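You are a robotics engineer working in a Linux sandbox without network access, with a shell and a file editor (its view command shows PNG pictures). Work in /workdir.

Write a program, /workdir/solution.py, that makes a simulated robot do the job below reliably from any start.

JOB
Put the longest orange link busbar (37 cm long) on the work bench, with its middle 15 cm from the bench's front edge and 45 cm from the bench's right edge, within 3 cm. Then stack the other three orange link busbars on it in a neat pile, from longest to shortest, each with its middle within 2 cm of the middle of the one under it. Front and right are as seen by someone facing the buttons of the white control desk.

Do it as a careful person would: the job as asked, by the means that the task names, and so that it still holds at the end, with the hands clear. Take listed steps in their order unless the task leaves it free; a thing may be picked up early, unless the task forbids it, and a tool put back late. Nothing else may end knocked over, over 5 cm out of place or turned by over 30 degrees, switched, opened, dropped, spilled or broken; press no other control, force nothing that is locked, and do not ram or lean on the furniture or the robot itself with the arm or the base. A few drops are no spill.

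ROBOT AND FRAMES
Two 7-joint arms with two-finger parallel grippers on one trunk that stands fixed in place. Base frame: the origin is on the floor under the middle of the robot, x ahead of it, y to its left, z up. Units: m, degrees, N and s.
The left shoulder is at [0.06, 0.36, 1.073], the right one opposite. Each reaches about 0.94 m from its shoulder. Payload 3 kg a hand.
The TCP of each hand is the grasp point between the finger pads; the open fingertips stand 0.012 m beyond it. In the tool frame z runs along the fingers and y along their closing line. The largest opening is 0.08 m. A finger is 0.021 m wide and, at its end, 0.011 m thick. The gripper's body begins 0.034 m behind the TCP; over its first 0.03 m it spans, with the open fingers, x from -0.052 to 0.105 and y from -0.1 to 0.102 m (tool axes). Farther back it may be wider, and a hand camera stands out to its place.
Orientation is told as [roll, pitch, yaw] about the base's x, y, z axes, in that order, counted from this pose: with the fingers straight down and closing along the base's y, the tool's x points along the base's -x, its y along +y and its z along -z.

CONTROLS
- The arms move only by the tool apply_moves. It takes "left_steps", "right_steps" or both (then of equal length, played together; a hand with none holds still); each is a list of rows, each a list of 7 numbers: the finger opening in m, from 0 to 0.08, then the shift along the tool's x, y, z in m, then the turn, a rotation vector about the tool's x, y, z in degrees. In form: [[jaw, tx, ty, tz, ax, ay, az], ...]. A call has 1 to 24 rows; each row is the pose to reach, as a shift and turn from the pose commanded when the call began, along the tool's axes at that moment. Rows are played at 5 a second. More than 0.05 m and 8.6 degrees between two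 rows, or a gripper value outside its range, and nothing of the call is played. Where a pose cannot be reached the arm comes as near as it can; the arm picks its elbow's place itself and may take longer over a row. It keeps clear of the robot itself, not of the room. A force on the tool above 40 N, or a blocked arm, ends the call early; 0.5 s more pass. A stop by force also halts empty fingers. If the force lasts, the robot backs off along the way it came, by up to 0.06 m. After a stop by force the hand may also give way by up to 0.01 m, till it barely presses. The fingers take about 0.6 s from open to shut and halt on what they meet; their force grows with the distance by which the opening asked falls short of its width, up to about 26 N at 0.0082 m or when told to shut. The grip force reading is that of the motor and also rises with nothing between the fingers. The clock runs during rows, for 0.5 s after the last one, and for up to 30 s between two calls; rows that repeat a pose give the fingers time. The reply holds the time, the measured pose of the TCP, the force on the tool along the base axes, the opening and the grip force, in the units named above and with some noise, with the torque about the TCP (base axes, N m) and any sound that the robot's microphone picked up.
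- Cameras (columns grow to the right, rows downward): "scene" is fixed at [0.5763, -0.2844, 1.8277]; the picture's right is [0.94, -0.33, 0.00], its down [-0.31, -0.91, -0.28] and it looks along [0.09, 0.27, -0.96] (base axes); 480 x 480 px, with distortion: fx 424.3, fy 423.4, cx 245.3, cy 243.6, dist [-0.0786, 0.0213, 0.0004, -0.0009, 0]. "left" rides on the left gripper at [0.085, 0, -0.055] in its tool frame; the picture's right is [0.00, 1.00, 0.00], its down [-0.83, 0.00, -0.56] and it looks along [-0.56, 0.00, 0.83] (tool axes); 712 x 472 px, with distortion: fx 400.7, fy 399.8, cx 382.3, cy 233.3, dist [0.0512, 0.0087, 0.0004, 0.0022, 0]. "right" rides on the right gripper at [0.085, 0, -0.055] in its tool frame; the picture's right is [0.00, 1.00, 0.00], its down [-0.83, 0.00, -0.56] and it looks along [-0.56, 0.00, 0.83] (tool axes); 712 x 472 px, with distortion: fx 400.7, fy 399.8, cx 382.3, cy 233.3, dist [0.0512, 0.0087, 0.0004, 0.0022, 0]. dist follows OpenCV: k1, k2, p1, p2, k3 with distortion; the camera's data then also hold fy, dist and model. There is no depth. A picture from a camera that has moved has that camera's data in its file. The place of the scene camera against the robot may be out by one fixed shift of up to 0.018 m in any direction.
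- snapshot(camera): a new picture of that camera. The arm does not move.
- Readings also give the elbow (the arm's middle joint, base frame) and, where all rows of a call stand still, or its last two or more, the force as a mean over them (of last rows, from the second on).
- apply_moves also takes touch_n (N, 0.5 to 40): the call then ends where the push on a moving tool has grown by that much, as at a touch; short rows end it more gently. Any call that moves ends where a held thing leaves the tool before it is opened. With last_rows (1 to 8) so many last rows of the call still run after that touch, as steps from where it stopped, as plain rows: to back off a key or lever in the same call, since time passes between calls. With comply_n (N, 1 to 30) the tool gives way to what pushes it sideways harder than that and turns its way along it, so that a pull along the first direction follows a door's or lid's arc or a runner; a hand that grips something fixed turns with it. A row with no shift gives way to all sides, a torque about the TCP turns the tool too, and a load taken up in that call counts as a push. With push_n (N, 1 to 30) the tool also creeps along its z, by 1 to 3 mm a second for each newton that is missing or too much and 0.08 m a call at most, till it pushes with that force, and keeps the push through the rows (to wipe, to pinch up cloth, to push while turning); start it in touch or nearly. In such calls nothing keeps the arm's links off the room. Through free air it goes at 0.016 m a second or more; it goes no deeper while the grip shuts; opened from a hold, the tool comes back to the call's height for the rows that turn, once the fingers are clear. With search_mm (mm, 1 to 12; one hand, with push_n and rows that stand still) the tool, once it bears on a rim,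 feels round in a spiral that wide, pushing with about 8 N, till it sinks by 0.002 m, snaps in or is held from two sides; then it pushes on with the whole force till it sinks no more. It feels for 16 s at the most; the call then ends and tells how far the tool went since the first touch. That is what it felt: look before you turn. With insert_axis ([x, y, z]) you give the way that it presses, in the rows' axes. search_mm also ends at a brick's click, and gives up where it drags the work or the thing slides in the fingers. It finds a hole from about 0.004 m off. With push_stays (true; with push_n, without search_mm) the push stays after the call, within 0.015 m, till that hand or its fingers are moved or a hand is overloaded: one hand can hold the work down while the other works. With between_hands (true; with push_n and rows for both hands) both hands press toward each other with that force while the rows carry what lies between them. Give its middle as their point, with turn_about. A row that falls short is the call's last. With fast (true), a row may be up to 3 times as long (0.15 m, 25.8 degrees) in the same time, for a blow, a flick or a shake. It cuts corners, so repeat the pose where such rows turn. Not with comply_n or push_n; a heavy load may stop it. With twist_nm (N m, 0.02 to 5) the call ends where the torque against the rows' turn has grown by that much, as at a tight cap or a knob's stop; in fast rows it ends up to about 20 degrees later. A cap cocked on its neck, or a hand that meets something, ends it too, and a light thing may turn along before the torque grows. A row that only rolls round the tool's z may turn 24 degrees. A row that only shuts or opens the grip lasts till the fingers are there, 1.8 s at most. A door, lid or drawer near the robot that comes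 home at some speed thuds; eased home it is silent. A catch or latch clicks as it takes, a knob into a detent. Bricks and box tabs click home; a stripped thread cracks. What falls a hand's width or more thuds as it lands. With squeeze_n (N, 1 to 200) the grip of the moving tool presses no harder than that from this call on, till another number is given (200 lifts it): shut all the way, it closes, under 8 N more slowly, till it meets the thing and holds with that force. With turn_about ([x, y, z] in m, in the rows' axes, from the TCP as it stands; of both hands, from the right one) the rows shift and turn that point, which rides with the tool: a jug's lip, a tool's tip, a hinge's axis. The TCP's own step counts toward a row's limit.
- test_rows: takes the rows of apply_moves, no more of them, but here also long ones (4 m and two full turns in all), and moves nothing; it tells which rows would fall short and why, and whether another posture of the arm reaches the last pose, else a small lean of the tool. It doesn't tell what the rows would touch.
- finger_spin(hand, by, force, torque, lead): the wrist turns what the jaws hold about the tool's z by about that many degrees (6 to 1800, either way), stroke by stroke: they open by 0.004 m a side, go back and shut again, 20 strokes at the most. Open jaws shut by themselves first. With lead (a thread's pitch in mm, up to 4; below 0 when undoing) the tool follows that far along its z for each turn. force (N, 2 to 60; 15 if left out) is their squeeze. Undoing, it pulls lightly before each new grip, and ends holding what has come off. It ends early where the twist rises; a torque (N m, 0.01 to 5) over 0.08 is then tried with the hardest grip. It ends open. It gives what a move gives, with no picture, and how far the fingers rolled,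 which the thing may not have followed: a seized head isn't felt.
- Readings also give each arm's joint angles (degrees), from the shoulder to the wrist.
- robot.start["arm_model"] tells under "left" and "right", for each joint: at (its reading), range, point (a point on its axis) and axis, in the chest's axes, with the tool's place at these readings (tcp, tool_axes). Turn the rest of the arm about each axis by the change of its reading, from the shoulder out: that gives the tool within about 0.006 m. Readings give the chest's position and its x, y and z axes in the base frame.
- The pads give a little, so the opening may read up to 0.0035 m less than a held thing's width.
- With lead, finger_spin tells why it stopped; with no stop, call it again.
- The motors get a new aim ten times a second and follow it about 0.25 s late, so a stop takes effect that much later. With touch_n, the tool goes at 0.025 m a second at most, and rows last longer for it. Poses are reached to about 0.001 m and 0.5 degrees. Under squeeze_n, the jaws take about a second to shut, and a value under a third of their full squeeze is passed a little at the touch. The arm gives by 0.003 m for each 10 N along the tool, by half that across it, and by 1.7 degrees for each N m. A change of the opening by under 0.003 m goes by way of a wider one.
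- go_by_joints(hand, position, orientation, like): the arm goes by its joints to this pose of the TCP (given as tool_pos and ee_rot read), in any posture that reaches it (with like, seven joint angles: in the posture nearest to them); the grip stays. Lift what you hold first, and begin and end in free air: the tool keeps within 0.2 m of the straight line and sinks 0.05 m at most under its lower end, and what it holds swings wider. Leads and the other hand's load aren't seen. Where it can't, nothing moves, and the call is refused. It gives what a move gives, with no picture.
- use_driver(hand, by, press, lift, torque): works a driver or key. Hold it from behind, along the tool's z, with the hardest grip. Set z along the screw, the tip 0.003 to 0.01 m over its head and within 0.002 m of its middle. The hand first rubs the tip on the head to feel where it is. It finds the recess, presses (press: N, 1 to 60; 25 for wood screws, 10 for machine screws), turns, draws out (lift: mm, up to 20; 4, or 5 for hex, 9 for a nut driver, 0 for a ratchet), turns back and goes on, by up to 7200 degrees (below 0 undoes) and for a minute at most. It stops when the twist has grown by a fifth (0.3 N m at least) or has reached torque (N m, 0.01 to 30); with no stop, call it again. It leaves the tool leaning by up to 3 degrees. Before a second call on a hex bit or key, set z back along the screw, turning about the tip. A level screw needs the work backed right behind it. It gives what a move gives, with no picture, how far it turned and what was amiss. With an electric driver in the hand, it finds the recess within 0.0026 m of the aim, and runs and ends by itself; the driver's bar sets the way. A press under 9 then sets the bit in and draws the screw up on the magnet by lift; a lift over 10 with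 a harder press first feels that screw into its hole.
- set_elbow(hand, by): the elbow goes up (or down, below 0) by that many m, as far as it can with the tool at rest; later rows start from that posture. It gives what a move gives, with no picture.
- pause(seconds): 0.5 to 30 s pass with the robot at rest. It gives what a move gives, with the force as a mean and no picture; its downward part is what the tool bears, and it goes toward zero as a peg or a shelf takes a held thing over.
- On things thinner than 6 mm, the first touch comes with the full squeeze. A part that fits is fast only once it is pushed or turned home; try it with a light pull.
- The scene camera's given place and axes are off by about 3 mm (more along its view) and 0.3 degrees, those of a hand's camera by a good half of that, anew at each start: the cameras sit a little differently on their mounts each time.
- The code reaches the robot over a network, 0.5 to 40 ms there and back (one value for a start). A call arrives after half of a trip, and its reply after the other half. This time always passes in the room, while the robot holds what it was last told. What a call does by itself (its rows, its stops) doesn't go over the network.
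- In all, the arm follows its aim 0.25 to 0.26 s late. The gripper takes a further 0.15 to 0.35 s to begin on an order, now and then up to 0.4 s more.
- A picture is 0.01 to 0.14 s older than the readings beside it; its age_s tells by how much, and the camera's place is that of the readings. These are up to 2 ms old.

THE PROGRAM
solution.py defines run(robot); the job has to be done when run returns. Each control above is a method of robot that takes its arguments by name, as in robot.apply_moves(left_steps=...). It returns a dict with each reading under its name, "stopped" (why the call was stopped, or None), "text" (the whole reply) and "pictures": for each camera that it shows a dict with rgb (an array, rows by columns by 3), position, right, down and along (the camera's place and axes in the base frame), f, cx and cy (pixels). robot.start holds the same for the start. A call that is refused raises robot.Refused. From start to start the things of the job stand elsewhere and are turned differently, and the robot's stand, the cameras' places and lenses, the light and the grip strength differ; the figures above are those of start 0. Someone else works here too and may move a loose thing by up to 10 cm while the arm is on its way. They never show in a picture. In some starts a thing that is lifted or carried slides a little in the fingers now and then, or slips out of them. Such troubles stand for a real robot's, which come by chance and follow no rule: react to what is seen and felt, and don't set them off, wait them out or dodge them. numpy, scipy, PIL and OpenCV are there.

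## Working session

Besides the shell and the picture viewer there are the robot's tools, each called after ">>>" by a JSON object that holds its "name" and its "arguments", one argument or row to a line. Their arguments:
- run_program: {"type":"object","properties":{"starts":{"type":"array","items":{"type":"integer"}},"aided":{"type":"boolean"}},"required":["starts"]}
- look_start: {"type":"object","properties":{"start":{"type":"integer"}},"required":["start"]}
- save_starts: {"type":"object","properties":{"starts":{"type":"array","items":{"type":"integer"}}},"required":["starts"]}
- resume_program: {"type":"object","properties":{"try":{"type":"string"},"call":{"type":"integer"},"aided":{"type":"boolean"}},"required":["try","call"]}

Start 0 reads:
time_s: 0.0
left_tool_pos: [0.6017, 0.2534, 1.0684]
left_ee_rot: [0.0, 0.0, 0.0]
left_ft_force: [-0.9, -0.3, -0.3]
left_moment: [-0.04, -0.02, 0.03]
left_grip_width: 0.0801
left_grip_force: 0.0
left_joint angles: [7.8, 0.9, 3.3, 117.8, -0.1, 61.2, 11.2]
left_elbow: [0.1449, 0.3444, 1.3903]
right_tool_pos: [0.5295, -0.2284, 1.1]
right_ee_rot: [0.0, 0.0, 0.0]
right_ft_force: [0.1, -0.1, 0.1]
right_moment: [0.0, 0.01, -0.03]
right_grip_width: 0.08
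right_grip_force: 0.0
right_joint angles: [8.8, -11.6, 6.4, 127.2, 1.4, 64.3, 14.5]
right_elbow: [0.0734, -0.3479, 1.3947]
chest position: [-0.0, -0.0002, 1.0731]
chest axes: [[1.0, -0.0002, 0.0], [0.0002, 1.0, 0.0], [0.0, 0.0, 1.0]]
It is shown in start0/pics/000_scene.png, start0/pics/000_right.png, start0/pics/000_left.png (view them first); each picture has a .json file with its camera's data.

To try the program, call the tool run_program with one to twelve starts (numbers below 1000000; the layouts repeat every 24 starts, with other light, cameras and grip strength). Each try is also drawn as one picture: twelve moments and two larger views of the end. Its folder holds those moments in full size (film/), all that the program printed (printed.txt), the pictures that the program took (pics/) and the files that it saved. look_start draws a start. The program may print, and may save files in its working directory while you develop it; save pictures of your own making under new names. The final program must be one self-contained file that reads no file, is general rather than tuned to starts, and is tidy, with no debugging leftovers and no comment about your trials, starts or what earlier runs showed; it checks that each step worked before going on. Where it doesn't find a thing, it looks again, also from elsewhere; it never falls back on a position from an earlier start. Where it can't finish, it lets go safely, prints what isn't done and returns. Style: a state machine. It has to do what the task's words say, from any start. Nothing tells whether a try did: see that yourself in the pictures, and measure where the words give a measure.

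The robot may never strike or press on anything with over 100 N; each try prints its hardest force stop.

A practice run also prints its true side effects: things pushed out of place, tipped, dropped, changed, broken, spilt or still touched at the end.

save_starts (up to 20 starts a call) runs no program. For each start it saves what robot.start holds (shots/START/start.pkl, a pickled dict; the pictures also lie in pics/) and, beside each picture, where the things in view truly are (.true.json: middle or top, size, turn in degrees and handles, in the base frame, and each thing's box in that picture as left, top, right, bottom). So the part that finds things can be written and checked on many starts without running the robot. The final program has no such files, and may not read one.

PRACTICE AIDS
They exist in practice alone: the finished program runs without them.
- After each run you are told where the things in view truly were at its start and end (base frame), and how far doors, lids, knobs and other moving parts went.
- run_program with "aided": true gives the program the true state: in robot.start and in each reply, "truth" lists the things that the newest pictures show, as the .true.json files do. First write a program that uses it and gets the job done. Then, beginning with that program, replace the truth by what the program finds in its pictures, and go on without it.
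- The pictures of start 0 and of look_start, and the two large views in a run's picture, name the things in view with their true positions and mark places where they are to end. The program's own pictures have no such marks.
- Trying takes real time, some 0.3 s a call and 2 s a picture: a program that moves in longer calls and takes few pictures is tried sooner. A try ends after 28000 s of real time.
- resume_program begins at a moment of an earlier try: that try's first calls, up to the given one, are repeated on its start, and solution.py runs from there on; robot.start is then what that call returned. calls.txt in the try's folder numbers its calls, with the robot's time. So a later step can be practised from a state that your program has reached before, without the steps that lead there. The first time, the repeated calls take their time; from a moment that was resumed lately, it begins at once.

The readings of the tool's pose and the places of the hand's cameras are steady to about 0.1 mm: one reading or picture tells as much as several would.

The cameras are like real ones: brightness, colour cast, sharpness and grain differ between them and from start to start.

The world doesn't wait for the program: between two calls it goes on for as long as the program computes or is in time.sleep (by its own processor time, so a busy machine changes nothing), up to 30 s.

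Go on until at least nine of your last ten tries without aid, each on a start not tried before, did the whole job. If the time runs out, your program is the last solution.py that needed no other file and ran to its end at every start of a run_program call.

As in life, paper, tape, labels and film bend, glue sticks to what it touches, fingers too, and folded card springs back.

```bash
cd /workdir; ls -laR . | head -50; for f in start0/pics/*.json; do echo $f; cat $f; echo; done; nproc; free -g; python3 -V; pip list 2>/dev/null
```

```text
.:
total 16
drwxr-xr-x  4 agent agent 4096 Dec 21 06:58 .
drwxr-xr-x 22 root  root  4096 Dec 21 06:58 ..
drwxr-xr-x  2 agent agent 4096 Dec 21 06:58 pics
drwxr-xr-x  3 agent agent 4096 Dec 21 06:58 start0

./pics:
total 8
drwxr-xr-x 2 agent agent 4096 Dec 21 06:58 .
drwxr-xr-x 4 agent agent 4096 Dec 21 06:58 ..

./start0:
total 12
drwxr-xr-x 3 agent agent 4096 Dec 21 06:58 .
drwxr-xr-x 4 agent agent 4096 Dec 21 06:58 ..
drwxr-xr-x 2 agent agent 4096 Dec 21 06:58 pics

./start0/pics:
total 1016
drwxr-xr-x 2 agent agent   4096 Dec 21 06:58 .
drwxr-xr-x 3 agent agent   4096 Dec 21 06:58 ..
-rw-r--r-- 1 agent agent    272 Jan  1  1970 000_left.json
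-rw-r--r-- 1 agent agent 355554 Jan  1  1970 000_left.png
-rw-r--r-- 1 agent agent    274 Jan  1  1970 000_right.json
-rw-r--r-- 1 agent agent 348132 Jan  1  1970 000_right.png
-rw-r--r-- 1 agent agent    277 Jan  1  1970 000_scene.json
-rw-r--r-- 1 agent agent 314454 Jan  1  1970 000_scene.png
start0/pics/000_left.json
{"position": [0.5165, 0.253, 1.1216], "right": [-0.0007, 1.0, 0.0023], "down": [0.8277, -0.0008, 0.5612], "along": [0.5612, 0.0023, -0.8277], "f": 400.7, "cx": 382.3, "cy": 233.3, "fy": 399.8, "dist": [0.0512, 0.0087, 0.0004, 0.0022, 0], "model": "radial", "age_s": 0.103}
start0/pics/000_right.json
{"position": [0.4444, -0.2284, 1.1549], "right": [-0.0002, 1.0, 0.0024], "down": [0.8277, -0.0012, 0.5612], "along": [0.5612, 0.0021, -0.8277], "f": 400.7, "cx": 382.3, "cy": 233.3, "fy": 399.8, "dist": [0.0512, 0.0087, 0.0004, 0.0022, 0], "model": "radial", "age_s": 0.091}
start0/pics/000_scene.json
{"position": [0.5763, -0.2844, 1.8277], "right": [0.9448, -0.3276, 0.0], "down": [-0.3142, -0.9063, -0.2826], "along": [0.0926, 0.267, -0.9593], "f": 424.3, "cx": 245.3, "cy": 243.6, "fy": 423.4, "dist": [-0.0786, 0.0213, 0.0004, -0.0009, 0], "model": "radial", "age_s": 0.097}
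2
               total        used        free      shared  buff/cache   available
Mem:               3           0           3           0           0           3
Swap:              0           0           0
Python 3.13.15
```

View /workdir/start0/pics/000_scene.png

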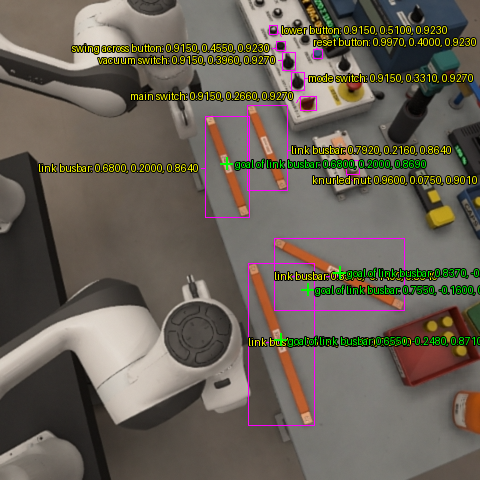

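View /workdir/start0/pics/000_left.png

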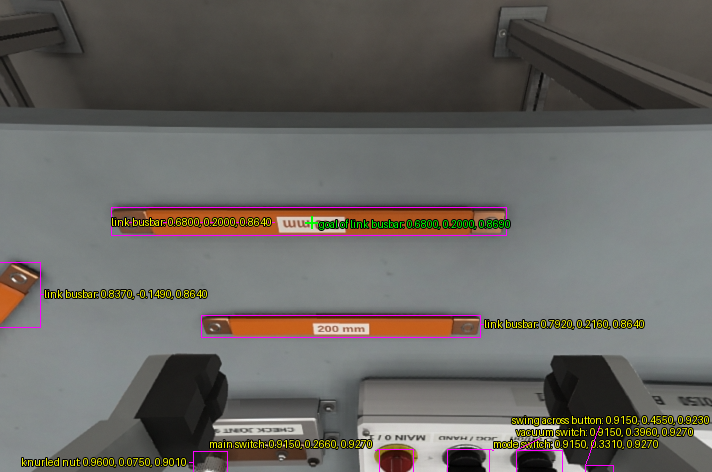

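View /workdir/start0/pics/000_right.png

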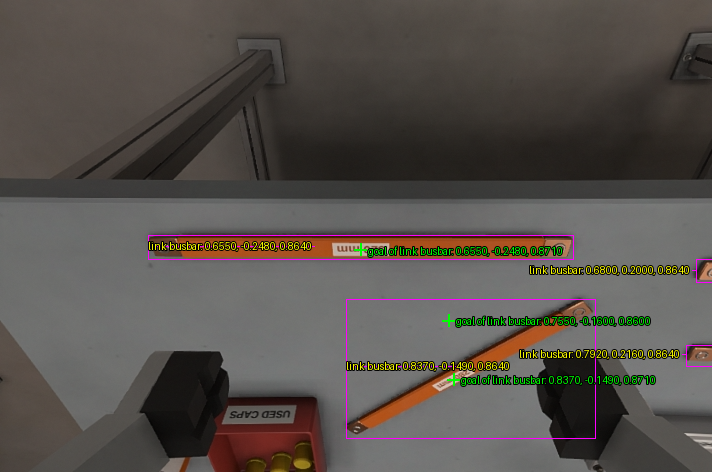

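>>> {"name": "save_starts", "arguments": {
  "starts": [0,1,2,3,4,5,6,7,8,9,10,11]
}}

```text
shots/0: start.pkl, pics/000_scene.true.json, pics/000_right.true.json, pics/000_left.true.json
shots/1: start.pkl, pics/000_scene.true.json, pics/000_right.true.json, pics/000_left.true.json
shots/2: start.pkl, pics/000_scene.true.json, pics/000_right.true.json, pics/000_left.true.json
shots/3: start.pkl, pics/000_scene.true.json, pics/000_right.true.json, pics/000_left.true.json
shots/4: start.pkl, pics/000_scene.true.json, pics/000_right.true.json, pics/000_left.true.json
shots/5: start.pkl, pics/000_scene.true.json, pics/000_right.true.json, pics/000_left.true.json
shots/6: start.pkl, pics/000_scene.true.json, pics/000_right.true.json, pics/000_left.true.json
shots/7: start.pkl, pics/000_scene.true.json, pics/000_right.true.json, pics/000_left.true.json
shots/8: start.pkl, pics/000_scene.true.json, pics/000_right.true.json, pics/000_left.true.json
shots/9: start.pkl, pics/000_scene.true.json, pics/000_right.true.json, pics/000_left.true.json
shots/10: start.pkl, pics/000_scene.true.json, pics/000_right.true.json, pics/000_left.true.json
shots/11: start.pkl, pics/000_scene.true.json, pics/000_right.true.json, pics/000_left.true.json
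```

```bash
cd /workdir; ls -R shots/0; cat shots/0/pics/*.true.json; python3 -c "
import pickle
s=pickle.load(open('shots/0/start.pkl','rb'))
for k,v in s.items():
    if k=='pictures':
        for c,p in v.items(): print(c,{a:(b if a!='rgb' else b.shape) for a,b in p.items()})
    else: print(k,':',v)
"; python3 -c "import cv2,scipy,numpy;print(cv2.__version__,scipy.__version__,numpy.__version__)"; python3 -c "import matplotlib"
```

```text
shots/0:
pics
start.pkl

shots/0/pics:
000_left.json
000_left.png
000_left.true.json
000_right.json
000_right.png
000_right.true.json
000_scene.json
000_scene.png
000_scene.true.json
{"time_s": 0.0, "things": [{"name": "link busbar", "centre": [0.655, -0.248, 0.864], "size": [0.368, 0.022, 0.008], "yaw": -90.0, "tilt": 0, "foot_top_z": [0.86, 0.868]}, {"name": "bench front strip", "top": [0.745, 0.59, 0.86], "size": [2.3, 0.24], "yaw": -90.0}, {"name": "link busbar", "centre": [0.837, -0.149, 0.864], "size": [0.328, 0.022, 0.008], "yaw": -47.0, "tilt": 0, "foot_top_z": [0.86, 0.868], "box": [-2, 262, 40, 327]}, {"name": "link busbar", "centre": [0.68, 0.2, 0.864], "size": [0.288, 0.022, 0.008], "yaw": -90.0, "tilt": 0, "foot_top_z": [0.86, 0.868], "box": [111, 207, 506, 235]}, {"name": "link busbar", "centre": [0.792, 0.216, 0.864], "size": [0.248, 0.022, 0.008], "yaw": 90.0, "tilt": 0, "foot_top_z": [0.86, 0.868], "box": [201, 315, 480, 337]}, {"name": "main switch", "centre": [0.915, 0.266, 0.927], "handles": [[0.915, 0.266, 0.935]], "moves": "turns", "axis": [0.0, 0.0, -1.0], "pivot": [0.915, 0.266, 0.915], "now": 90.0, "shut_open": [0.0, 90.0], "box": [379, 449, 413, 483]}, {"name": "mode switch", "centre": [0.915, 0.331, 0.927], "handles": [[0.915, 0.331, 0.935]], "moves": "turns", "axis": [0.0, 0.0, -1.0], "pivot": [0.915, 0.331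, 0.915], "now": 0.0, "shut_open": [0.0, 90.0], "box": [447, 449, 489, 484]}, {"name": "vacuum switch", "centre": [0.915, 0.396, 0.927], "handles": [[0.915, 0.396, 0.935]], "moves": "turns", "axis": [0.0, 0.0, -1.0], "pivot": [0.915, 0.396, 0.915], "now": 0.0, "shut_open": [0.0, 90.0], "box": [516, 450, 562, 486]}, {"name": "swing across button", "centre": [0.915, 0.455, 0.923], "handles": [[0.915, 0.455, 0.927]], "moves": "slides", "axis": [0.0, 0.0, -1.0], "now": -0.0, "shut_open": [0.0, 0.004], "box": [585, 465, 613, 479]}, {"name": "lower button", "centre": [0.915, 0.51, 0.923], "handles": [[0.915, 0.51, 0.927]], "moves": "slides", "axis": [0.0, 0.0, -1.0], "now": -0.0, "shut_open": [0.0, 0.004]}, {"name": "knurled nut", "centre": [0.96, 0.075, 0.901], "size": [0.028, 0.028, 0.023], "yaw": -90.0, "tilt": 0, "foot_top_z": [0.889, 0.912], "box": [193, 451, 227, 485]}, {"name": "reset button", "centre": [0.997, 0.4, 0.923], "handles": [[0.997, 0.4, 0.927]], "moves": "slides", "axis": [0.0, 0.0, -1.0], "now": -0.0, "shut_open": [0.0, 0.004]}]}{"time_s": 0.0, "things": [{"name": "link busbar", "centre": [0.655, -0.248, 0.864], "size": [0.368, 0.022, 0.008], "yaw": -90.0, "tilt": 0, "foot_top_z": [0.86, 0.868], "box": [148, 235, 573, 259]}, {"name": "bench front strip", "top": [0.745, 0.59, 0.86], "size": [2.3, 0.24], "yaw": -90.0}, {"name": "link busbar", "centre": [0.837, -0.149, 0.864], "size": [0.328, 0.022, 0.008], "yaw": -47.0, "tilt": 0, "foot_top_z": [0.86, 0.868], "box": [346, 299, 595, 438]}, {"name": "link busbar", "centre": [0.68, 0.2, 0.864], "size": [0.288, 0.022, 0.008], "yaw": -90.0, "tilt": 0, "foot_top_z": [0.86, 0.868], "box": [696, 259, 770, 282]}, {"name": "link busbar", "centre": [0.792, 0.216, 0.864], "size": [0.248, 0.022, 0.008], "yaw": 90.0, "tilt":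 0, "foot_top_z": [0.86, 0.868], "box": [686, 345, 773, 366]}, {"name": "main switch", "centre": [0.915, 0.266, 0.927], "handles": [[0.915, 0.266, 0.935]], "moves": "turns", "axis": [0.0, 0.0, -1.0], "pivot": [0.915, 0.266, 0.915], "now": 90.0, "shut_open": [0.0, 90.0]}, {"name": "mode switch", "centre": [0.915, 0.331, 0.927], "handles": [[0.915, 0.331, 0.935]], "moves": "turns", "axis": [0.0, 0.0, -1.0], "pivot": [0.915, 0.331, 0.915], "now": 0.0, "shut_open": [0.0, 90.0]}, {"name": "vacuum switch", "centre": [0.915, 0.396, 0.927], "handles": [[0.915, 0.396, 0.935]], "moves": "turns", "axis": [0.0, 0.0, -1.0], "pivot": [0.915, 0.396, 0.915], "now": 0.0, "shut_open": [0.0, 90.0]}, {"name": "swing across button", "centre": [0.915, 0.455, 0.923], "handles": [[0.915, 0.455, 0.927]], "moves": "slides", "axis": [0.0, 0.0, -1.0], "now": -0.0, "shut_open": [0.0, 0.004]}, {"name": "lower button", "centre": [0.915, 0.51, 0.923], "handles": [[0.915, 0.51, 0.927]], "moves": "slides", "axis": [0.0, 0.0, -1.0], "now": -0.0, "shut_open": [0.0, 0.004]}, {"name": "knurled nut", "centre": [0.96, 0.075, 0.901], "size": [0.028, 0.028, 0.023], "yaw": -90.0, "tilt": 0, "foot_top_z": [0.889, 0.912]}, {"name": "reset button", "centre": [0.997, 0.4, 0.923], "handles": [[0.997, 0.4, 0.927]], "moves": "slides", "axis": [0.0, 0.0, -1.0], "now": -0.0, "shut_open": [0.0, 0.004]}]}{"time_s": 0.0, "things": [{"name": "link busbar", "centre": [0.655, -0.248, 0.864], "size": [0.368, 0.022, 0.008], "yaw": -90.0, "tilt": 0, "foot_top_z": [0.86, 0.868], "box": [248, 263, 314, 425]}, {"name": "bench front strip", "top": [0.745, 0.59, 0.86], "size": [2.3, 0.24], "yaw": -90.0}, {"name": "link busbar", "centre": [0.837, -0.149, 0.864], "size": [0.328, 0.022, 0.008], "yaw": -47.0, "tilt": 0, "foot_top_z": [0.86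, 0.868], "box": [274, 238, 404, 310]}, {"name": "link busbar", "centre": [0.68, 0.2, 0.864], "size": [0.288, 0.022, 0.008], "yaw": -90.0, "tilt": 0, "foot_top_z": [0.86, 0.868], "box": [205, 116, 249, 217]}, {"name": "link busbar", "centre": [0.792, 0.216, 0.864], "size": [0.248, 0.022, 0.008], "yaw": 90.0, "tilt": 0, "foot_top_z": [0.86, 0.868], "box": [247, 105, 287, 190]}, {"name": "main switch", "centre": [0.915, 0.266, 0.927], "handles": [[0.915, 0.266, 0.935]], "moves": "turns", "axis": [0.0, 0.0, -1.0], "pivot": [0.915, 0.266, 0.915], "now": 90.0, "shut_open": [0.0, 90.0], "box": [300, 96, 316, 110]}, {"name": "mode switch", "centre": [0.915, 0.331, 0.927], "handles": [[0.915, 0.331, 0.935]], "moves": "turns", "axis": [0.0, 0.0, -1.0], "pivot": [0.915, 0.331, 0.915], "now": 0.0, "shut_open": [0.0, 90.0], "box": [291, 72, 304, 90]}, {"name": "vacuum switch", "centre": [0.915, 0.396, 0.927], "handles": [[0.915, 0.396, 0.935]], "moves": "turns", "axis": [0.0, 0.0, -1.0], "pivot": [0.915, 0.396, 0.915], "now": 0.0, "shut_open": [0.0, 90.0], "box": [282, 52, 295, 70]}, {"name": "swing across button", "centre": [0.915, 0.455, 0.923], "handles": [[0.915, 0.455, 0.927]], "moves": "slides", "axis": [0.0, 0.0, -1.0], "now": -0.0, "shut_open": [0.0, 0.004], "box": [276, 41, 285, 50]}, {"name": "lower button", "centre": [0.915, 0.51, 0.923], "handles": [[0.915, 0.51, 0.927]], "moves": "slides", "axis": [0.0, 0.0, -1.0], "now": -0.0, "shut_open": [0.0, 0.004], "box": [269, 25, 277, 34]}, {"name": "knurled nut", "centre": [0.96, 0.075, 0.901], "size": [0.028, 0.028, 0.023], "yaw": -90.0, "tilt": 0, "foot_top_z": [0.889, 0.912], "box": [346, 160, 359, 174]}, {"name": "reset button", "centre": [0.997, 0.4, 0.923], "handles": [[0.997, 0.4, 0.927]], "moves": "slides", "axis": [0.0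, 0.0, -1.0], "now": -0.0, "shut_open": [0.0, 0.004], "box": [313, 49, 322, 58]}]}stopped : None
text : time_s: 0.0
left_tool_pos: [0.6017, 0.2534, 1.0684]
left_ee_rot: [0.0, 0.0, 0.0]
left_ft_force: [-0.9, -0.3, -0.3]
left_moment: [-0.04, -0.02, 0.03]
left_grip_width: 0.0801
left_grip_force: 0.0
left_joint angles: [7.8, 0.9, 3.3, 117.8, -0.1, 61.2, 11.2]
left_elbow: [0.1449, 0.3444, 1.3903]
right_tool_pos: [0.5295, -0.2284, 1.1]
right_ee_rot: [0.0, 0.0, 0.0]
right_ft_force: [0.1, -0.1, 0.1]
right_moment: [0.0, 0.01, -0.03]
right_grip_width: 0.08
right_grip_force: 0.0
right_joint angles: [8.8, -11.6, 6.4, 127.2, 1.4, 64.3, 14.5]
right_elbow: [0.0734, -0.3479, 1.3947]
chest position: [-0.0, -0.0002, 1.0731]
chest axes: [[1.0, -0.0002, 0.0], [0.0002, 1.0, 0.0], [0.0, 0.0, 1.0]]
time_s : 0.0
left_tool_pos : [0.6017, 0.2534, 1.0684]
left_ee_rot : [0.0, 0.0, 0.0]
left_ft_force : [-0.9, -0.3, -0.3]
left_moment : [-0.04, -0.02, 0.03]
left_grip_width : 0.0801
left_grip_force : 0.0
left_joint angles : [7.8, 0.9, 3.3, 117.8, -0.1, 61.2, 11.2]
left_elbow : [0.1449, 0.3444, 1.3903]
right_tool_pos : [0.5295, -0.2284, 1.1]
right_ee_rot : [0.0, 0.0, 0.0]
right_ft_force : [0.1, -0.1, 0.1]
right_moment : [0.0, 0.01, -0.03]
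right_grip_width : 0.08
right_grip_force : 0.0
right_joint angles : [8.8, -11.6, 6.4, 127.2, 1.4, 64.3, 14.5]
right_elbow : [0.0734, -0.3479, 1.3947]
chest position : [-0.0, -0.0002, 1.0731]
chest axes : [[1.0, -0.0002, 0.0], [0.0002, 1.0, 0.0], [0.0, 0.0, 1.0]]
scene {'position': array([ 0.5763, -0.2844,  1.8277]), 'right': array([ 0.9448, -0.3276,  0.    ]), 'down': array([-0.3142, -0.9063, -0.2826]), 'along': array([ 0.0926,  0.267 , -0.9593]), 'f': 424.3, 'cx': 245.3, 'cy': 243.6, 'fy': 423.4, 'dist': array([-0.0786,  0.0213,  0.0004, -0.0009,  0.    ]), 'model': 'radial', 'age_s': 0.097, 'rgb': (480, 480, 3)}
right {'position': array([ 0.4444, -0.2284,  1.1549]), 'right': array([-2.0e-04,  1.0e+00,  2.4e-03]), 'down': array([ 0.8277, -0.0012,  0.5612]), 'along': array([ 0.5612,  0.0021, -0.8277]), 'f': 400.7, 'cx': 382.3, 'cy': 233.3, 'fy': 399.8, 'dist': array([0.0512, 0.0087, 0.0004, 0.0022, 0.    ]), 'model': 'radial', 'age_s': 0.091, 'rgb': (472, 712, 3)}
left {'position': array([0.5165, 0.253 , 1.1216]), 'right': array([-7.0e-04,  1.0e+00,  2.3e-03]), 'down': array([ 8.277e-01, -8.000e-04,  5.612e-01]), 'along': array([ 0.5612,  0.0023, -0.8277]), 'f': 400.7, 'cx': 382.3, 'cy': 233.3, 'fy': 399.8, 'dist': array([0.0512, 0.0087, 0.0004, 0.0022, 0.    ]), 'model': 'radial', 'age_s': 0.103, 'rgb': (472, 712, 3)}
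arm_model : {'left': {'at': [7.84, 0.94, 3.3, 117.82, -0.06, 61.23, 11.15], 'range': [[-164.0, 164.0], [-99.0, 99.0], [-164.0, 164.0], [6.0, 174.0], [-164.0, 164.0], [-33.0, 179.0], [-209.0, 119.0]], 'point': [[0.06, 0.36, 0.0], [0.06, 0.36, 0.0], [0.0651, 0.3593, 0.316], [0.1461, 0.3434, 0.3146], [0.5153, 0.2706, 0.2022], [0.5153, 0.2706, 0.2022], [0.6017, 0.2536, 0.0952]], 'axis': [[0.0, 0.0, -1.0], [0.1363, 0.9907, 0.0], [-0.0162, 0.0022, -0.9999], [0.1931, 0.9812, -0.0009], [-0.8601, 0.1697, 0.4811], [0.1936, 0.9811, 0.0], [-0.0002, 0.0, 1.0]], 'slides': [False, False, False, False, False, False, False], 'tcp': [0.6017, 0.2536, -0.0048], 'tool_axes': [[-1.0, 0.0002, -0.0002], [0.0002, 1.0, 0.0], [0.0002, 0.0, -1.0]]}, 'right': {'at': [8.84, -11.58, 6.43, 127.19, 1.43, 64.33, 14.53], 'range': [[-164.0, 164.0], [-99.0, 99.0], [-164.0, 164.0], [6.0, 174.0], [-164.0, 164.0], [-33.0, 179.0], [-209.0, 119.0]], 'point': [[0.06, -0.36, 0.0], [0.06, -0.36, 0.0], [-0.0027, -0.3697, 0.3096], [0.0753, -0.3483, 0.326], [0.4444, -0.2506, 0.234], [0.4444, -0.2506, 0.234], [0.5296, -0.2285, 0.127]], 'axis': [[0.0, 0.0, 1.0], [-0.1536, 0.9881, 0.0], [-0.1984, -0.0308, 0.9796], [-0.261, 0.9651, -0.0225], [0.8725, 0.2259, -0.4332], [-0.2506, 0.9681, 0.0], [0.0001, 0.0, -1.0]], 'slides': [False, False, False, False, False, False, False], 'tcp': [0.5296, -0.2285, 0.027], 'tool_axes': [[-1.0, 0.0002, -0.0001], [0.0002, 1.0, 0.0], [0.0001, 0.0, -1.0]]}}
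4.12.0 1.16.1 2.3.5Traceback (most recent call last):
  File "<string>", line 1, in <module>
    import matplotlib
ModuleNotFoundError: No module named 'matplotlib'
```

>>> {"name": "save_starts", "arguments": {
  "starts": [12,13,14,15,16,17,18,19,20,21,22,23]
}}

```text
shots/12: start.pkl, pics/000_scene.true.json, pics/000_right.true.json, pics/000_left.true.json
shots/13: start.pkl, pics/000_scene.true.json, pics/000_right.true.json, pics/000_left.true.json
shots/14: start.pkl, pics/000_scene.true.json, pics/000_right.true.json, pics/000_left.true.json
shots/15: start.pkl, pics/000_scene.true.json, pics/000_right.true.json, pics/000_left.true.json
shots/16: start.pkl, pics/000_scene.true.json, pics/000_right.true.json, pics/000_left.true.json
shots/17: start.pkl, pics/000_scene.true.json, pics/000_right.true.json, pics/000_left.true.json
shots/18: start.pkl, pics/000_scene.true.json, pics/000_right.true.json, pics/000_left.true.json
shots/19: start.pkl, pics/000_scene.true.json, pics/000_right.true.json, pics/000_left.true.json
shots/20: start.pkl, pics/000_scene.true.json, pics/000_right.true.json, pics/000_left.true.json
shots/21: start.pkl, pics/000_scene.true.json, pics/000_right.true.json, pics/000_left.true.json
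shots/22: start.pkl, pics/000_scene.true.json, pics/000_right.true.json, pics/000_left.true.json
shots/23: start.pkl, pics/000_scene.true.json, pics/000_right.true.json, pics/000_left.true.json
```

```bash
cd /workdir; mkdir -p dev; cat > dev/survey.py <<'E'
import pickle,json,numpy as np,cv2
from PIL import Image
for i in range(24):
    s=pickle.load(open(f'shots/{i}/start.pkl','rb'))
    th={}
    for c in ['scene','left','right']:
        for t in json.load(open(f'shots/{i}/pics/000_{c}.true.json'))['things']:
            th[(t['name'],str(t.get('centre',t.get('top'))))]=t
    print('==',i,s['left_tool_pos'],s['right_tool_pos'],s['left_ee_rot'],s['right_ee_rot'],s['chest position'],s['pictures']['scene']['position'], s['arm_model']['left']['point'][0])
    for t in th.values():
        if t['name'] in('link busbar','bench front strip','main switch','lower button'):
            print('  ',t['name'],t.get('centre',t.get('top')),t.get('size'),t.get('yaw'),t.get('tilt'))
    print('  ',set(t['name'] for t in th.values()))
for g in range(2):
    ims=[pickle.load(open(f'shots/{i}/start.pkl','rb'))['pictures']['scene']['rgb'] for i in range(g*12,g*12+12)]
    Image.fromarray(np.vstack([np.hstack(ims[r*4:r*4+4]) for r in range(3)])).save(f'dev/scenes{g}.png')
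E
python3 dev/survey.py
```

```text
== 0 [0.6017, 0.2534, 1.0684] [0.5295, -0.2284, 1.1] [0.0, 0.0, 0.0] [0.0, 0.0, 0.0] [-0.0, -0.0002, 1.0731] [ 0.5763 -0.2844  1.8277] [0.06, 0.36, 0.0]
   link busbar [0.655, -0.248, 0.864] [0.368, 0.022, 0.008] -90.0 0
   bench front strip [0.745, 0.59, 0.86] [2.3, 0.24] -90.0 None
   link busbar [0.837, -0.149, 0.864] [0.328, 0.022, 0.008] -47.0 0
   link busbar [0.68, 0.2, 0.864] [0.288, 0.022, 0.008] -90.0 0
   link busbar [0.792, 0.216, 0.864] [0.248, 0.022, 0.008] 90.0 0
   main switch [0.915, 0.266, 0.927] None None None
   lower button [0.915, 0.51, 0.923] None None None
   {'knurled nut', 'swing across button', 'bench front strip', 'reset button', 'mode switch', 'lower button', 'vacuum switch', 'link busbar', 'main switch'}
== 1 [0.51, 0.2165, 1.1188] [0.5697, -0.2485, 1.0753] [0.0, 0.0, 0.0] [0.0, 0.0, 0.0] [0.0002, -0.0001, 1.0731] [ 0.6923 -0.1156  1.8258] [0.06, 0.36, 0.0]
   link busbar [0.536, -0.114, 0.864] [0.368, 0.022, 0.008] -90.0 0
   bench front strip [0.645, 0.64, 0.86] [2.3, 0.24] -90.0 None
   link busbar [0.71, -0.073, 0.864] [0.328, 0.022, 0.008] 121.0 0
   link busbar [0.58, 0.25, 0.864] [0.288, 0.022, 0.008] -90.0 0
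   link busbar [0.647, 0.31, 0.864] [0.248, 0.022, 0.008] 86.0 0
   main switch [0.815, 0.316, 0.927] None None None
   {'used cap bin', 'knurled nut', 'degreaser bottle', 'bench front strip', 'mode switch', 'vacuum switch', 'link busbar', 'used port cap', 'main switch'}
== 2 [0.6019, 0.2893, 1.1447] [0.5321, -0.288, 1.1079] [0.0, 0.0, 0.0] [0.0, 0.0, 0.0] [-0.0001, -0.0002, 1.0729] [ 0.6615 -0.1515  1.8742] [0.06, 0.36, 0.0]
   link busbar [0.591, -0.226, 0.864] [0.368, 0.022, 0.008] -90.0 0
   bench front strip [0.695, 0.64, 0.86] [2.3, 0.24] -90.0 None
   link busbar [0.767, -0.166, 0.864] [0.328, 0.022, 0.008] 96.0 0
   link busbar [0.632, 0.232, 0.864] [0.288, 0.022, 0.008] 93.0 0
   link busbar [0.73, 0.25, 0.864] [0.248, 0.022, 0.008] -90.0 0
   main switch [0.865, 0.316, 0.927] None None None
   lower button [0.865, 0.56, 0.923] None None None
   {'knurled nut', 'swing across button', 'bench front strip', 'emergency stop button', 'reset button', 'mode switch', 'lower button', 'vacuum switch', 'link busbar', 'main switch'}
== 3 [0.531, 0.1598, 1.0905] [0.5453, -0.2653, 1.1359] [0.0, 0.0, 0.0] [0.0, 0.0, 0.0] [-0.0001, 0.0001, 1.073] [0.6838 0.1751 1.8009] [0.06, 0.36, 0.0]
   link busbar [0.589, -0.175, 0.864] [0.368, 0.022, 0.008] -90.0 0
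   link busbar [0.75, -0.104, 0.864] [0.328, 0.022, 0.008] 86.0 0
   link busbar [0.63, 0.2, 0.864] [0.288, 0.022, 0.008] -90.0 0
   link busbar [0.692, 0.207, 0.864] [0.248, 0.022, 0.008] -98.0 0
   main switch [0.865, 0.266, 0.927] None None None
   {'knurled nut', 'mode switch', 'vacuum switch', 'link busbar', 'main switch'}
== 4 [0.5346, 0.2639, 1.0708] [0.5399, -0.2462, 1.0979] [0.0, 0.0, 0.0] [0.0, 0.0, 0.0] [0.0, 0.0001, 1.073] [0.5952 0.2795 1.812 ] [0.06, 0.36, 0.0]
   link busbar [0.59, -0.188, 0.864] [0.368, 0.022, 0.008] -90.0 0
   link busbar [0.785, -0.085, 0.864] [0.328, 0.022, 0.008] -121.0 0
   link busbar [0.63, 0.25, 0.864] [0.288, 0.022, 0.008] -90.0 0
   link busbar [0.73, 0.25, 0.864] [0.248, 0.022, 0.008] -90.0 0
   main switch [0.865, 0.316, 0.927] None None None
   {'knurled nut', 'used cap bin', 'swing across button', 'mode switch', 'vacuum switch', 'link busbar', 'main switch'}
== 5 [0.5808, 0.2857, 1.0443] [0.5142, -0.2026, 1.0564] [0.0, 0.0, 0.0] [0.0, 0.0, 0.0] [0.0001, 0.0001, 1.073] [ 0.7922 -0.026   1.8538] [0.06, 0.36, 0.0]
   link busbar [0.589, -0.155, 0.864] [0.368, 0.022, 0.008] -90.0 0
   link busbar [0.788, -0.149, 0.864] [0.328, 0.022, 0.008] 143.0 0
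   link busbar [0.623, 0.233, 0.864] [0.288, 0.022, 0.008] -61.0 0
   link busbar [0.73, 0.2, 0.864] [0.248, 0.022, 0.008] -90.0 0
   main switch [0.865, 0.266, 0.927] None None None
   {'knurled nut', 'swing across button', 'speed switch', 'emergency stop button', 'mode switch', 'vacuum switch', 'link busbar', 'main switch'}
== 6 [0.6155, 0.292, 1.0893] [0.4906, -0.1937, 1.085] [0.0, 0.0, 0.0] [0.0, 0.0, 0.0] [0.0001, 0.0001, 1.0731] [ 0.6285 -0.0799  1.8853] [0.06, 0.36, 0.0]
   link busbar [0.542, -0.247, 0.864] [0.368, 0.022, 0.008] -90.0 0
   link busbar [0.746, -0.185, 0.864] [0.328, 0.022, 0.008] -87.0 0
   link busbar [0.58, 0.2, 0.864] [0.288, 0.022, 0.008] -90.0 0
   link busbar [0.673, 0.263, 0.864] [0.248, 0.022, 0.008] -103.0 0
   main switch [0.815, 0.266, 0.927] None None None
   lower button [0.815, 0.51, 0.923] None None None
   {'knurled nut', 'raise button', 'swing across button', 'jog right button', 'swing square button', 'reset button', 'emergency stop button', 'speed switch', 'mode switch', 'lower button', 'vacuum switch', 'link busbar', 'main switch'}
== 7 [0.5792, 0.2836, 1.0936] [0.4863, -0.2333, 1.1166] [0.0, 0.0, 0.0] [0.0, 0.0, 0.0] [0.0, 0.0, 1.0731] [ 0.6723 -0.2282  1.8252] [0.06, 0.36, 0.0]
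   link busbar [0.65, -0.2, 0.864] [0.368, 0.022, 0.008] -90.0 0
   bench front strip [0.745, 0.59, 0.86] [2.3, 0.24] -90.0 None
   link busbar [0.86, -0.163, 0.864] [0.328, 0.022, 0.008] 155.0 0
   link busbar [0.68, 0.2, 0.864] [0.288, 0.022, 0.008] -90.0 0
   link busbar [0.78, 0.2, 0.864] [0.248, 0.022, 0.008] -90.0 0
   main switch [0.915, 0.266, 0.927] None None None
   lower button [0.915, 0.51, 0.923] None None None
   {'swing across button', 'bench front strip', 'mode switch', 'lower button', 'vacuum switch', 'link busbar', 'main switch'}
== 8 [0.609, 0.2582, 1.1248] [0.5769, -0.2073, 1.1441] [0.0, 0.0, 0.0] [0.0, 0.0, 0.0] [0.0, 0.0001, 1.073] [ 0.5674 -0.0523  1.8898] [0.06, 0.36, 0.0]
   link busbar [0.544, -0.063, 0.864] [0.368, 0.022, 0.008] -90.0 0
   link busbar [0.74, -0.2, 0.864] [0.328, 0.022, 0.008] -90.0 0
   link busbar [0.58, 0.2, 0.864] [0.288, 0.022, 0.008] -90.0 0
   link busbar [0.685, 0.187, 0.864] [0.248, 0.022, 0.008] -91.0 0
   main switch [0.815, 0.266, 0.927] None None None
   lower button [0.815, 0.51, 0.923] None None None
   {'knurled nut', 'raise button', 'swing across button', 'swing square button', 'reset button', 'emergency stop button', 'speed switch', 'mode switch', 'lower button', 'vacuum switch', 'link busbar', 'main switch', 'used port cap'}
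== 9 [0.5602, 0.2652, 1.0541] [0.5631, -0.2451, 1.1183] [0.0, 0.0, 0.0] [0.0, 0.0, 0.0] [-0.0001, 0.0001, 1.073] [0.6671 0.0724 1.8389] [0.06, 0.36, 0.0]
   link busbar [0.598, -0.221, 0.864] [0.368, 0.022, 0.008] -90.0 0
   link busbar [0.787, -0.076, 0.864] [0.328, 0.022, 0.008] -86.0 0
   link busbar [0.63, 0.2, 0.864] [0.288, 0.022, 0.008] -90.0 0
   link busbar [0.737, 0.216, 0.864] [0.248, 0.022, 0.008] 56.0 0
   main switch [0.865, 0.266, 0.927] None None None
   {'knurled nut', 'used cap bin', 'swing across button', 'mode switch', 'vacuum switch', 'link busbar', 'main switch'}
== 10 [0.5034, 0.1706, 1.143] [0.5411, -0.3155, 1.0761] [0.0, 0.0, 0.0] [0.0, 0.0, 0.0] [0.0001, -0.0, 1.073] [0.8402 0.1435 1.8511] [0.06, 0.36, 0.0]
   link busbar [0.613, -0.158, 0.864] [0.368, 0.022, 0.008] -90.0 0
   link busbar [0.797, -0.235, 0.864] [0.328, 0.022, 0.008] -91.0 0
   link busbar [0.63, 0.2, 0.864] [0.288, 0.022, 0.008] -90.0 0
   link busbar [0.717, 0.226, 0.864] [0.248, 0.022, 0.008] -109.0 0
   main switch [0.865, 0.266, 0.927] None None None
   {'used cap bin', 'link busbar', 'used port cap', 'main switch'}
== 11 [0.5615, 0.1683, 1.0567] [0.5381, -0.1922, 1.1274] [0.0, 0.0, 0.0] [0.0, 0.0, 0.0] [-0.0, 0.0, 1.073] [ 0.584  -0.0024  1.8764] [0.06, 0.36, 0.0]
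   link busbar [0.648, -0.235, 0.864] [0.368, 0.022, 0.008] -90.0 0
   link busbar [0.848, -0.15, 0.864] [0.328, 0.022, 0.008] 54.0 0
   link busbar [0.68, 0.2, 0.864] [0.288, 0.022, 0.008] -90.0 0
   link busbar [0.788, 0.258, 0.864] [0.248, 0.022, 0.008] -96.0 0
   main switch [0.915, 0.266, 0.927] None None None
   {'knurled nut', 'mode switch', 'vacuum switch', 'link busbar', 'main switch'}
== 12 [0.4893, 0.1652, 1.0472] [0.543, -0.2309, 1.0906] [0.0, 0.0, 0.0] [0.0, 0.0, 0.0] [-0.0001, 0.0001, 1.073] [ 0.6122 -0.1827  1.8986] [0.06, 0.36, 0.0]
   link busbar [0.663, -0.185, 0.864] [0.368, 0.022, 0.008] -90.0 0
   bench front strip [0.745, 0.59, 0.86] [2.3, 0.24] -90.0 None
   link busbar [0.803, -0.229, 0.864] [0.328, 0.022, 0.008] 100.0 0
   link busbar [0.68, 0.251, 0.864] [0.288, 0.022, 0.008] -101.0 0
   link busbar [0.78, 0.2, 0.864] [0.248, 0.022, 0.008] -90.0 0
   {'bench front strip', 'link busbar'}
== 13 [0.5644, 0.2602, 1.1438] [0.4958, -0.2751, 1.1331] [0.0, 0.0, 0.0] [0.0, 0.0, 0.0] [0.0, -0.0, 1.073] [ 0.7309 -0.0945  1.848 ] [0.06, 0.36, 0.0]
   link busbar [0.597, -0.221, 0.864] [0.368, 0.022, 0.008] -90.0 0
   bench front strip [0.695, 0.59, 0.86] [2.3, 0.24] -90.0 None
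   link busbar [0.77, -0.12, 0.864] [0.328, 0.022, 0.008] -117.0 0
   link busbar [0.623, 0.229, 0.864] [0.288, 0.022, 0.008] -80.0 0
   link busbar [0.745, 0.222, 0.864] [0.248, 0.022, 0.008] -79.0 0
   main switch [0.865, 0.266, 0.927] None None None
   {'swing across button', 'bench front strip', 'mode switch', 'vacuum switch', 'link busbar', 'main switch'}
== 14 [0.5859, 0.3304, 1.1484] [0.4894, -0.1678, 1.0886] [0.0, 0.0, 0.0] [0.0, 0.0, 0.0] [0.0, 0.0, 1.0732] [ 0.6048 -0.2547  1.8893] [0.06, 0.36, 0.0]
   link busbar [0.581, -0.099, 0.864] [0.368, 0.022, 0.008] -90.0 0
   bench front strip [0.695, 0.59, 0.86] [2.3, 0.24] -90.0 None
   link busbar [0.763, -0.223, 0.864] [0.328, 0.022, 0.008] 84.0 0
   link busbar [0.616, 0.27, 0.864] [0.288, 0.022, 0.008] -98.0 0
   link busbar [0.728, 0.28, 0.864] [0.248, 0.022, 0.008] -108.0 0
   main switch [0.865, 0.266, 0.927] None None None
   lower button [0.865, 0.51, 0.923] None None None
   {'swing across button', 'swing square button', 'bench front strip', 'reset button', 'mode switch', 'lower button', 'vacuum switch', 'link busbar', 'main switch'}
== 15 [0.6144, 0.2707, 1.1486] [0.5764, -0.2964, 1.0639] [0.0, 0.0, 0.0] [0.0, 0.0, 0.0] [-0.0, -0.0002, 1.073] [9.142e-01 1.100e-03 1.847e+00] [0.06, 0.36, 0.0]
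   link busbar [0.586, -0.168, 0.864] [0.368, 0.022, 0.008] -90.0 0
   bench front strip [0.695, 0.54, 0.86] [2.3, 0.24] -90.0 None
   link busbar [0.782, -0.206, 0.864] [0.328, 0.022, 0.008] 152.0 0
   link busbar [0.63, 0.15, 0.864] [0.288, 0.022, 0.008] -90.0 0
   link busbar [0.731, 0.251, 0.864] [0.248, 0.022, 0.008] 61.0 0
   main switch [0.865, 0.216, 0.927] None None None
   lower button [0.865, 0.46, 0.923] None None None
   {'used cap bin', 'swing across button', 'swing square button', 'bench front strip', 'reset button', 'emergency stop button', 'mode switch', 'lower button', 'vacuum switch', 'link busbar', 'main switch', 'used port cap'}
== 16 [0.5336, 0.1727, 1.1174] [0.6264, -0.2404, 1.1184] [0.0, 0.0, 0.0] [0.0, 0.0, 0.0] [-0.0, 0.0001, 1.0731] [0.5466 0.2949 1.8708] [0.06, 0.36, 0.0]
   link busbar [0.587, -0.124, 0.864] [0.368, 0.022, 0.008] -90.0 0
   link busbar [0.788, -0.264, 0.864] [0.328, 0.022, 0.008] -95.0 0
   link busbar [0.63, 0.2, 0.864] [0.288, 0.022, 0.008] -90.0 0
   link busbar [0.729, 0.25, 0.864] [0.248, 0.022, 0.008] 118.0 0
   main switch [0.865, 0.266, 0.927] None None None
   {'used cap bin', 'degreaser bottle trigger', 'knurled nut', 'mode switch', 'vacuum switch', 'link busbar', 'used port cap', 'main switch'}
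== 17 [0.5204, 0.1188, 1.122] [0.5806, -0.3656, 1.1146] [0.0, 0.0, 0.0] [0.0, 0.0, 0.0] [0.0002, 0.0001, 1.0728] [0.7808 0.2155 2.1717] [0.06, 0.36, 0.0]
   link busbar [0.594, -0.341, 0.864] [0.368, 0.022, 0.008] -90.0 0
   link busbar [0.801, -0.289, 0.864] [0.328, 0.022, 0.008] 90.0 0
   link busbar [0.63, 0.15, 0.864] [0.288, 0.022, 0.008] -90.0 0
   link busbar [0.73, 0.15, 0.864] [0.248, 0.022, 0.008] -90.0 0
   main switch [0.865, 0.216, 0.927] None None None
   {'used cap bin', 'degreaser bottle trigger', 'degreaser bottle', 'mode switch', 'link busbar', 'used port cap', 'main switch'}
== 18 [0.562, 0.1505, 1.1006] [0.5779, -0.387, 1.1115] [0.0, 0.0, 0.0] [0.0, 0.0, 0.0] [-0.0, -0.0, 1.073] [ 0.6852 -0.0265  1.8881] [0.06, 0.36, 0.0]
   link busbar [0.532, -0.363, 0.864] [0.368, 0.022, 0.008] -90.0 0
   bench front strip [0.645, 0.54, 0.86] [2.3, 0.24] -90.0 None
   link busbar [0.705, -0.344, 0.864] [0.328, 0.022, 0.008] -85.0 0
   link busbar [0.58, 0.15, 0.864] [0.288, 0.022, 0.008] -90.0 0
   link busbar [0.68, 0.15, 0.864] [0.248, 0.022, 0.008] -90.0 0
   main switch [0.815, 0.216, 0.927] None None None
   {'used cap bin', 'degreaser bottle trigger', 'knurled nut', 'swing across button', 'degreaser bottle', 'bench front strip', 'emergency stop button', 'mode switch', 'vacuum switch', 'link busbar', 'main switch', 'used port cap'}
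== 19 [0.5418, 0.2176, 1.0683] [0.5111, -0.1906, 1.05] [0.0, 0.0, 0.0] [0.0, 0.0, 0.0] [0.0001, 0.0, 1.0729] [ 0.6849 -0.305   1.8145] [0.06, 0.36, 0.0]
   link busbar [0.645, -0.174, 0.864] [0.368, 0.022, 0.008] -90.0 0
   bench front strip [0.745, 0.59, 0.86] [2.3, 0.24] -90.0 None
   link busbar [0.841, -0.139, 0.864] [0.328, 0.022, 0.008] -51.0 0
   link busbar [0.68, 0.267, 0.864] [0.288, 0.022, 0.008] 78.0 0
   link busbar [0.79, 0.173, 0.864] [0.248, 0.022, 0.008] -88.0 0
   main switch [0.915, 0.266, 0.927] None None None
   {'bench front strip', 'mode switch', 'vacuum switch', 'link busbar', 'main switch'}
== 20 [0.617, 0.1635, 1.0996] [0.4817, -0.2087, 1.0474] [0.0, 0.0, 0.0] [0.0, 0.0, 0.0] [-0.0, 0.0, 1.0731] [ 0.7421 -0.2103  1.8979] [0.06, 0.36, 0.0]
   link busbar [0.638, -0.126, 0.864] [0.368, 0.022, 0.008] -90.0 0
   bench front strip [0.745, 0.59, 0.86] [2.3, 0.24] -90.0 None
   link busbar [0.815, -0.278, 0.864] [0.328, 0.022, 0.008] -94.0 0
   link busbar [0.68, 0.2, 0.864] [0.288, 0.022, 0.008] -90.0 0
   link busbar [0.78, 0.2, 0.864] [0.248, 0.022, 0.008] -90.0 0
   main switch [0.915, 0.266, 0.927] None None None
   {'knurled nut', 'bench front strip', 'mode switch', 'vacuum switch', 'link busbar', 'main switch'}
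== 21 [0.5552, 0.2279, 1.0664] [0.4975, -0.1956, 1.0938] [0.0, 0.0, 0.0] [0.0, 0.0, 0.0] [-0.0001, -0.0001, 1.0731] [ 0.7972 -0.0851  1.8259] [0.06, 0.36, 0.0]
   link busbar [0.593, -0.166, 0.864] [0.368, 0.022, 0.008] -90.0 0
   bench front strip [0.695, 0.54, 0.86] [2.3, 0.24] -90.0 None
   link busbar [0.791, -0.156, 0.864] [0.328, 0.022, 0.008] 102.0 0
   link busbar [0.63, 0.15, 0.864] [0.288, 0.022, 0.008] -90.0 0
   link busbar [0.73, 0.15, 0.864] [0.248, 0.022, 0.008] -90.0 0
   main switch [0.865, 0.216, 0.927] None None None
   {'knurled nut', 'swing across button', 'bench front strip', 'emergency stop button', 'mode switch', 'vacuum switch', 'link busbar', 'main switch'}
== 22 [0.569, 0.3171, 1.1194] [0.6007, -0.284, 1.0625] [0.0, 0.0, 0.0] [0.0, 0.0, 0.0] [0.0001, -0.0002, 1.0729] [0.7846 0.2069 1.8319] [0.06, 0.36, 0.0]
   link busbar [0.584, -0.112, 0.864] [0.368, 0.022, 0.008] -90.0 0
   bench front strip [0.695, 0.59, 0.86] [2.3, 0.24] -90.0 None
   link busbar [0.786, -0.112, 0.864] [0.328, 0.022, 0.008] 97.0 0
   link busbar [0.63, 0.2, 0.864] [0.288, 0.022, 0.008] -90.0 0
   link busbar [0.718, 0.263, 0.864] [0.248, 0.022, 0.008] 80.0 0
   main switch [0.865, 0.266, 0.927] None None None
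   {'used cap bin', 'swing across button', 'degreaser bottle', 'bench front strip', 'reset button', 'mode switch', 'vacuum switch', 'link busbar', 'main switch', 'used port cap'}
== 23 [0.5768, 0.2, 1.1071] [0.5223, -0.3134, 1.0729] [0.0, 0.0, 0.0] [0.0, 0.0, 0.0] [-0.0001, -0.0, 1.073] [ 0.6523 -0.2613  1.8925] [0.06, 0.36, 0.0]
   link busbar [0.612, -0.321, 0.864] [0.368, 0.022, 0.008] -90.0 0
   bench front strip [0.695, 0.54, 0.86] [2.3, 0.24] -90.0 None
   link busbar [0.79, -0.25, 0.864] [0.328, 0.022, 0.008] -90.0 0
   link busbar [0.63, 0.15, 0.864] [0.288, 0.022, 0.008] -90.0 0
   link busbar [0.756, 0.2, 0.864] [0.248, 0.022, 0.008] 86.0 0
   main switch [0.865, 0.216, 0.927] None None None
   lower button [0.865, 0.46, 0.923] None None None
   {'knurled nut', 'swing across button', 'bench front strip', 'reset button', 'emergency stop button', 'mode switch', 'lower button', 'vacuum switch', 'link busbar', 'main switch'}
```

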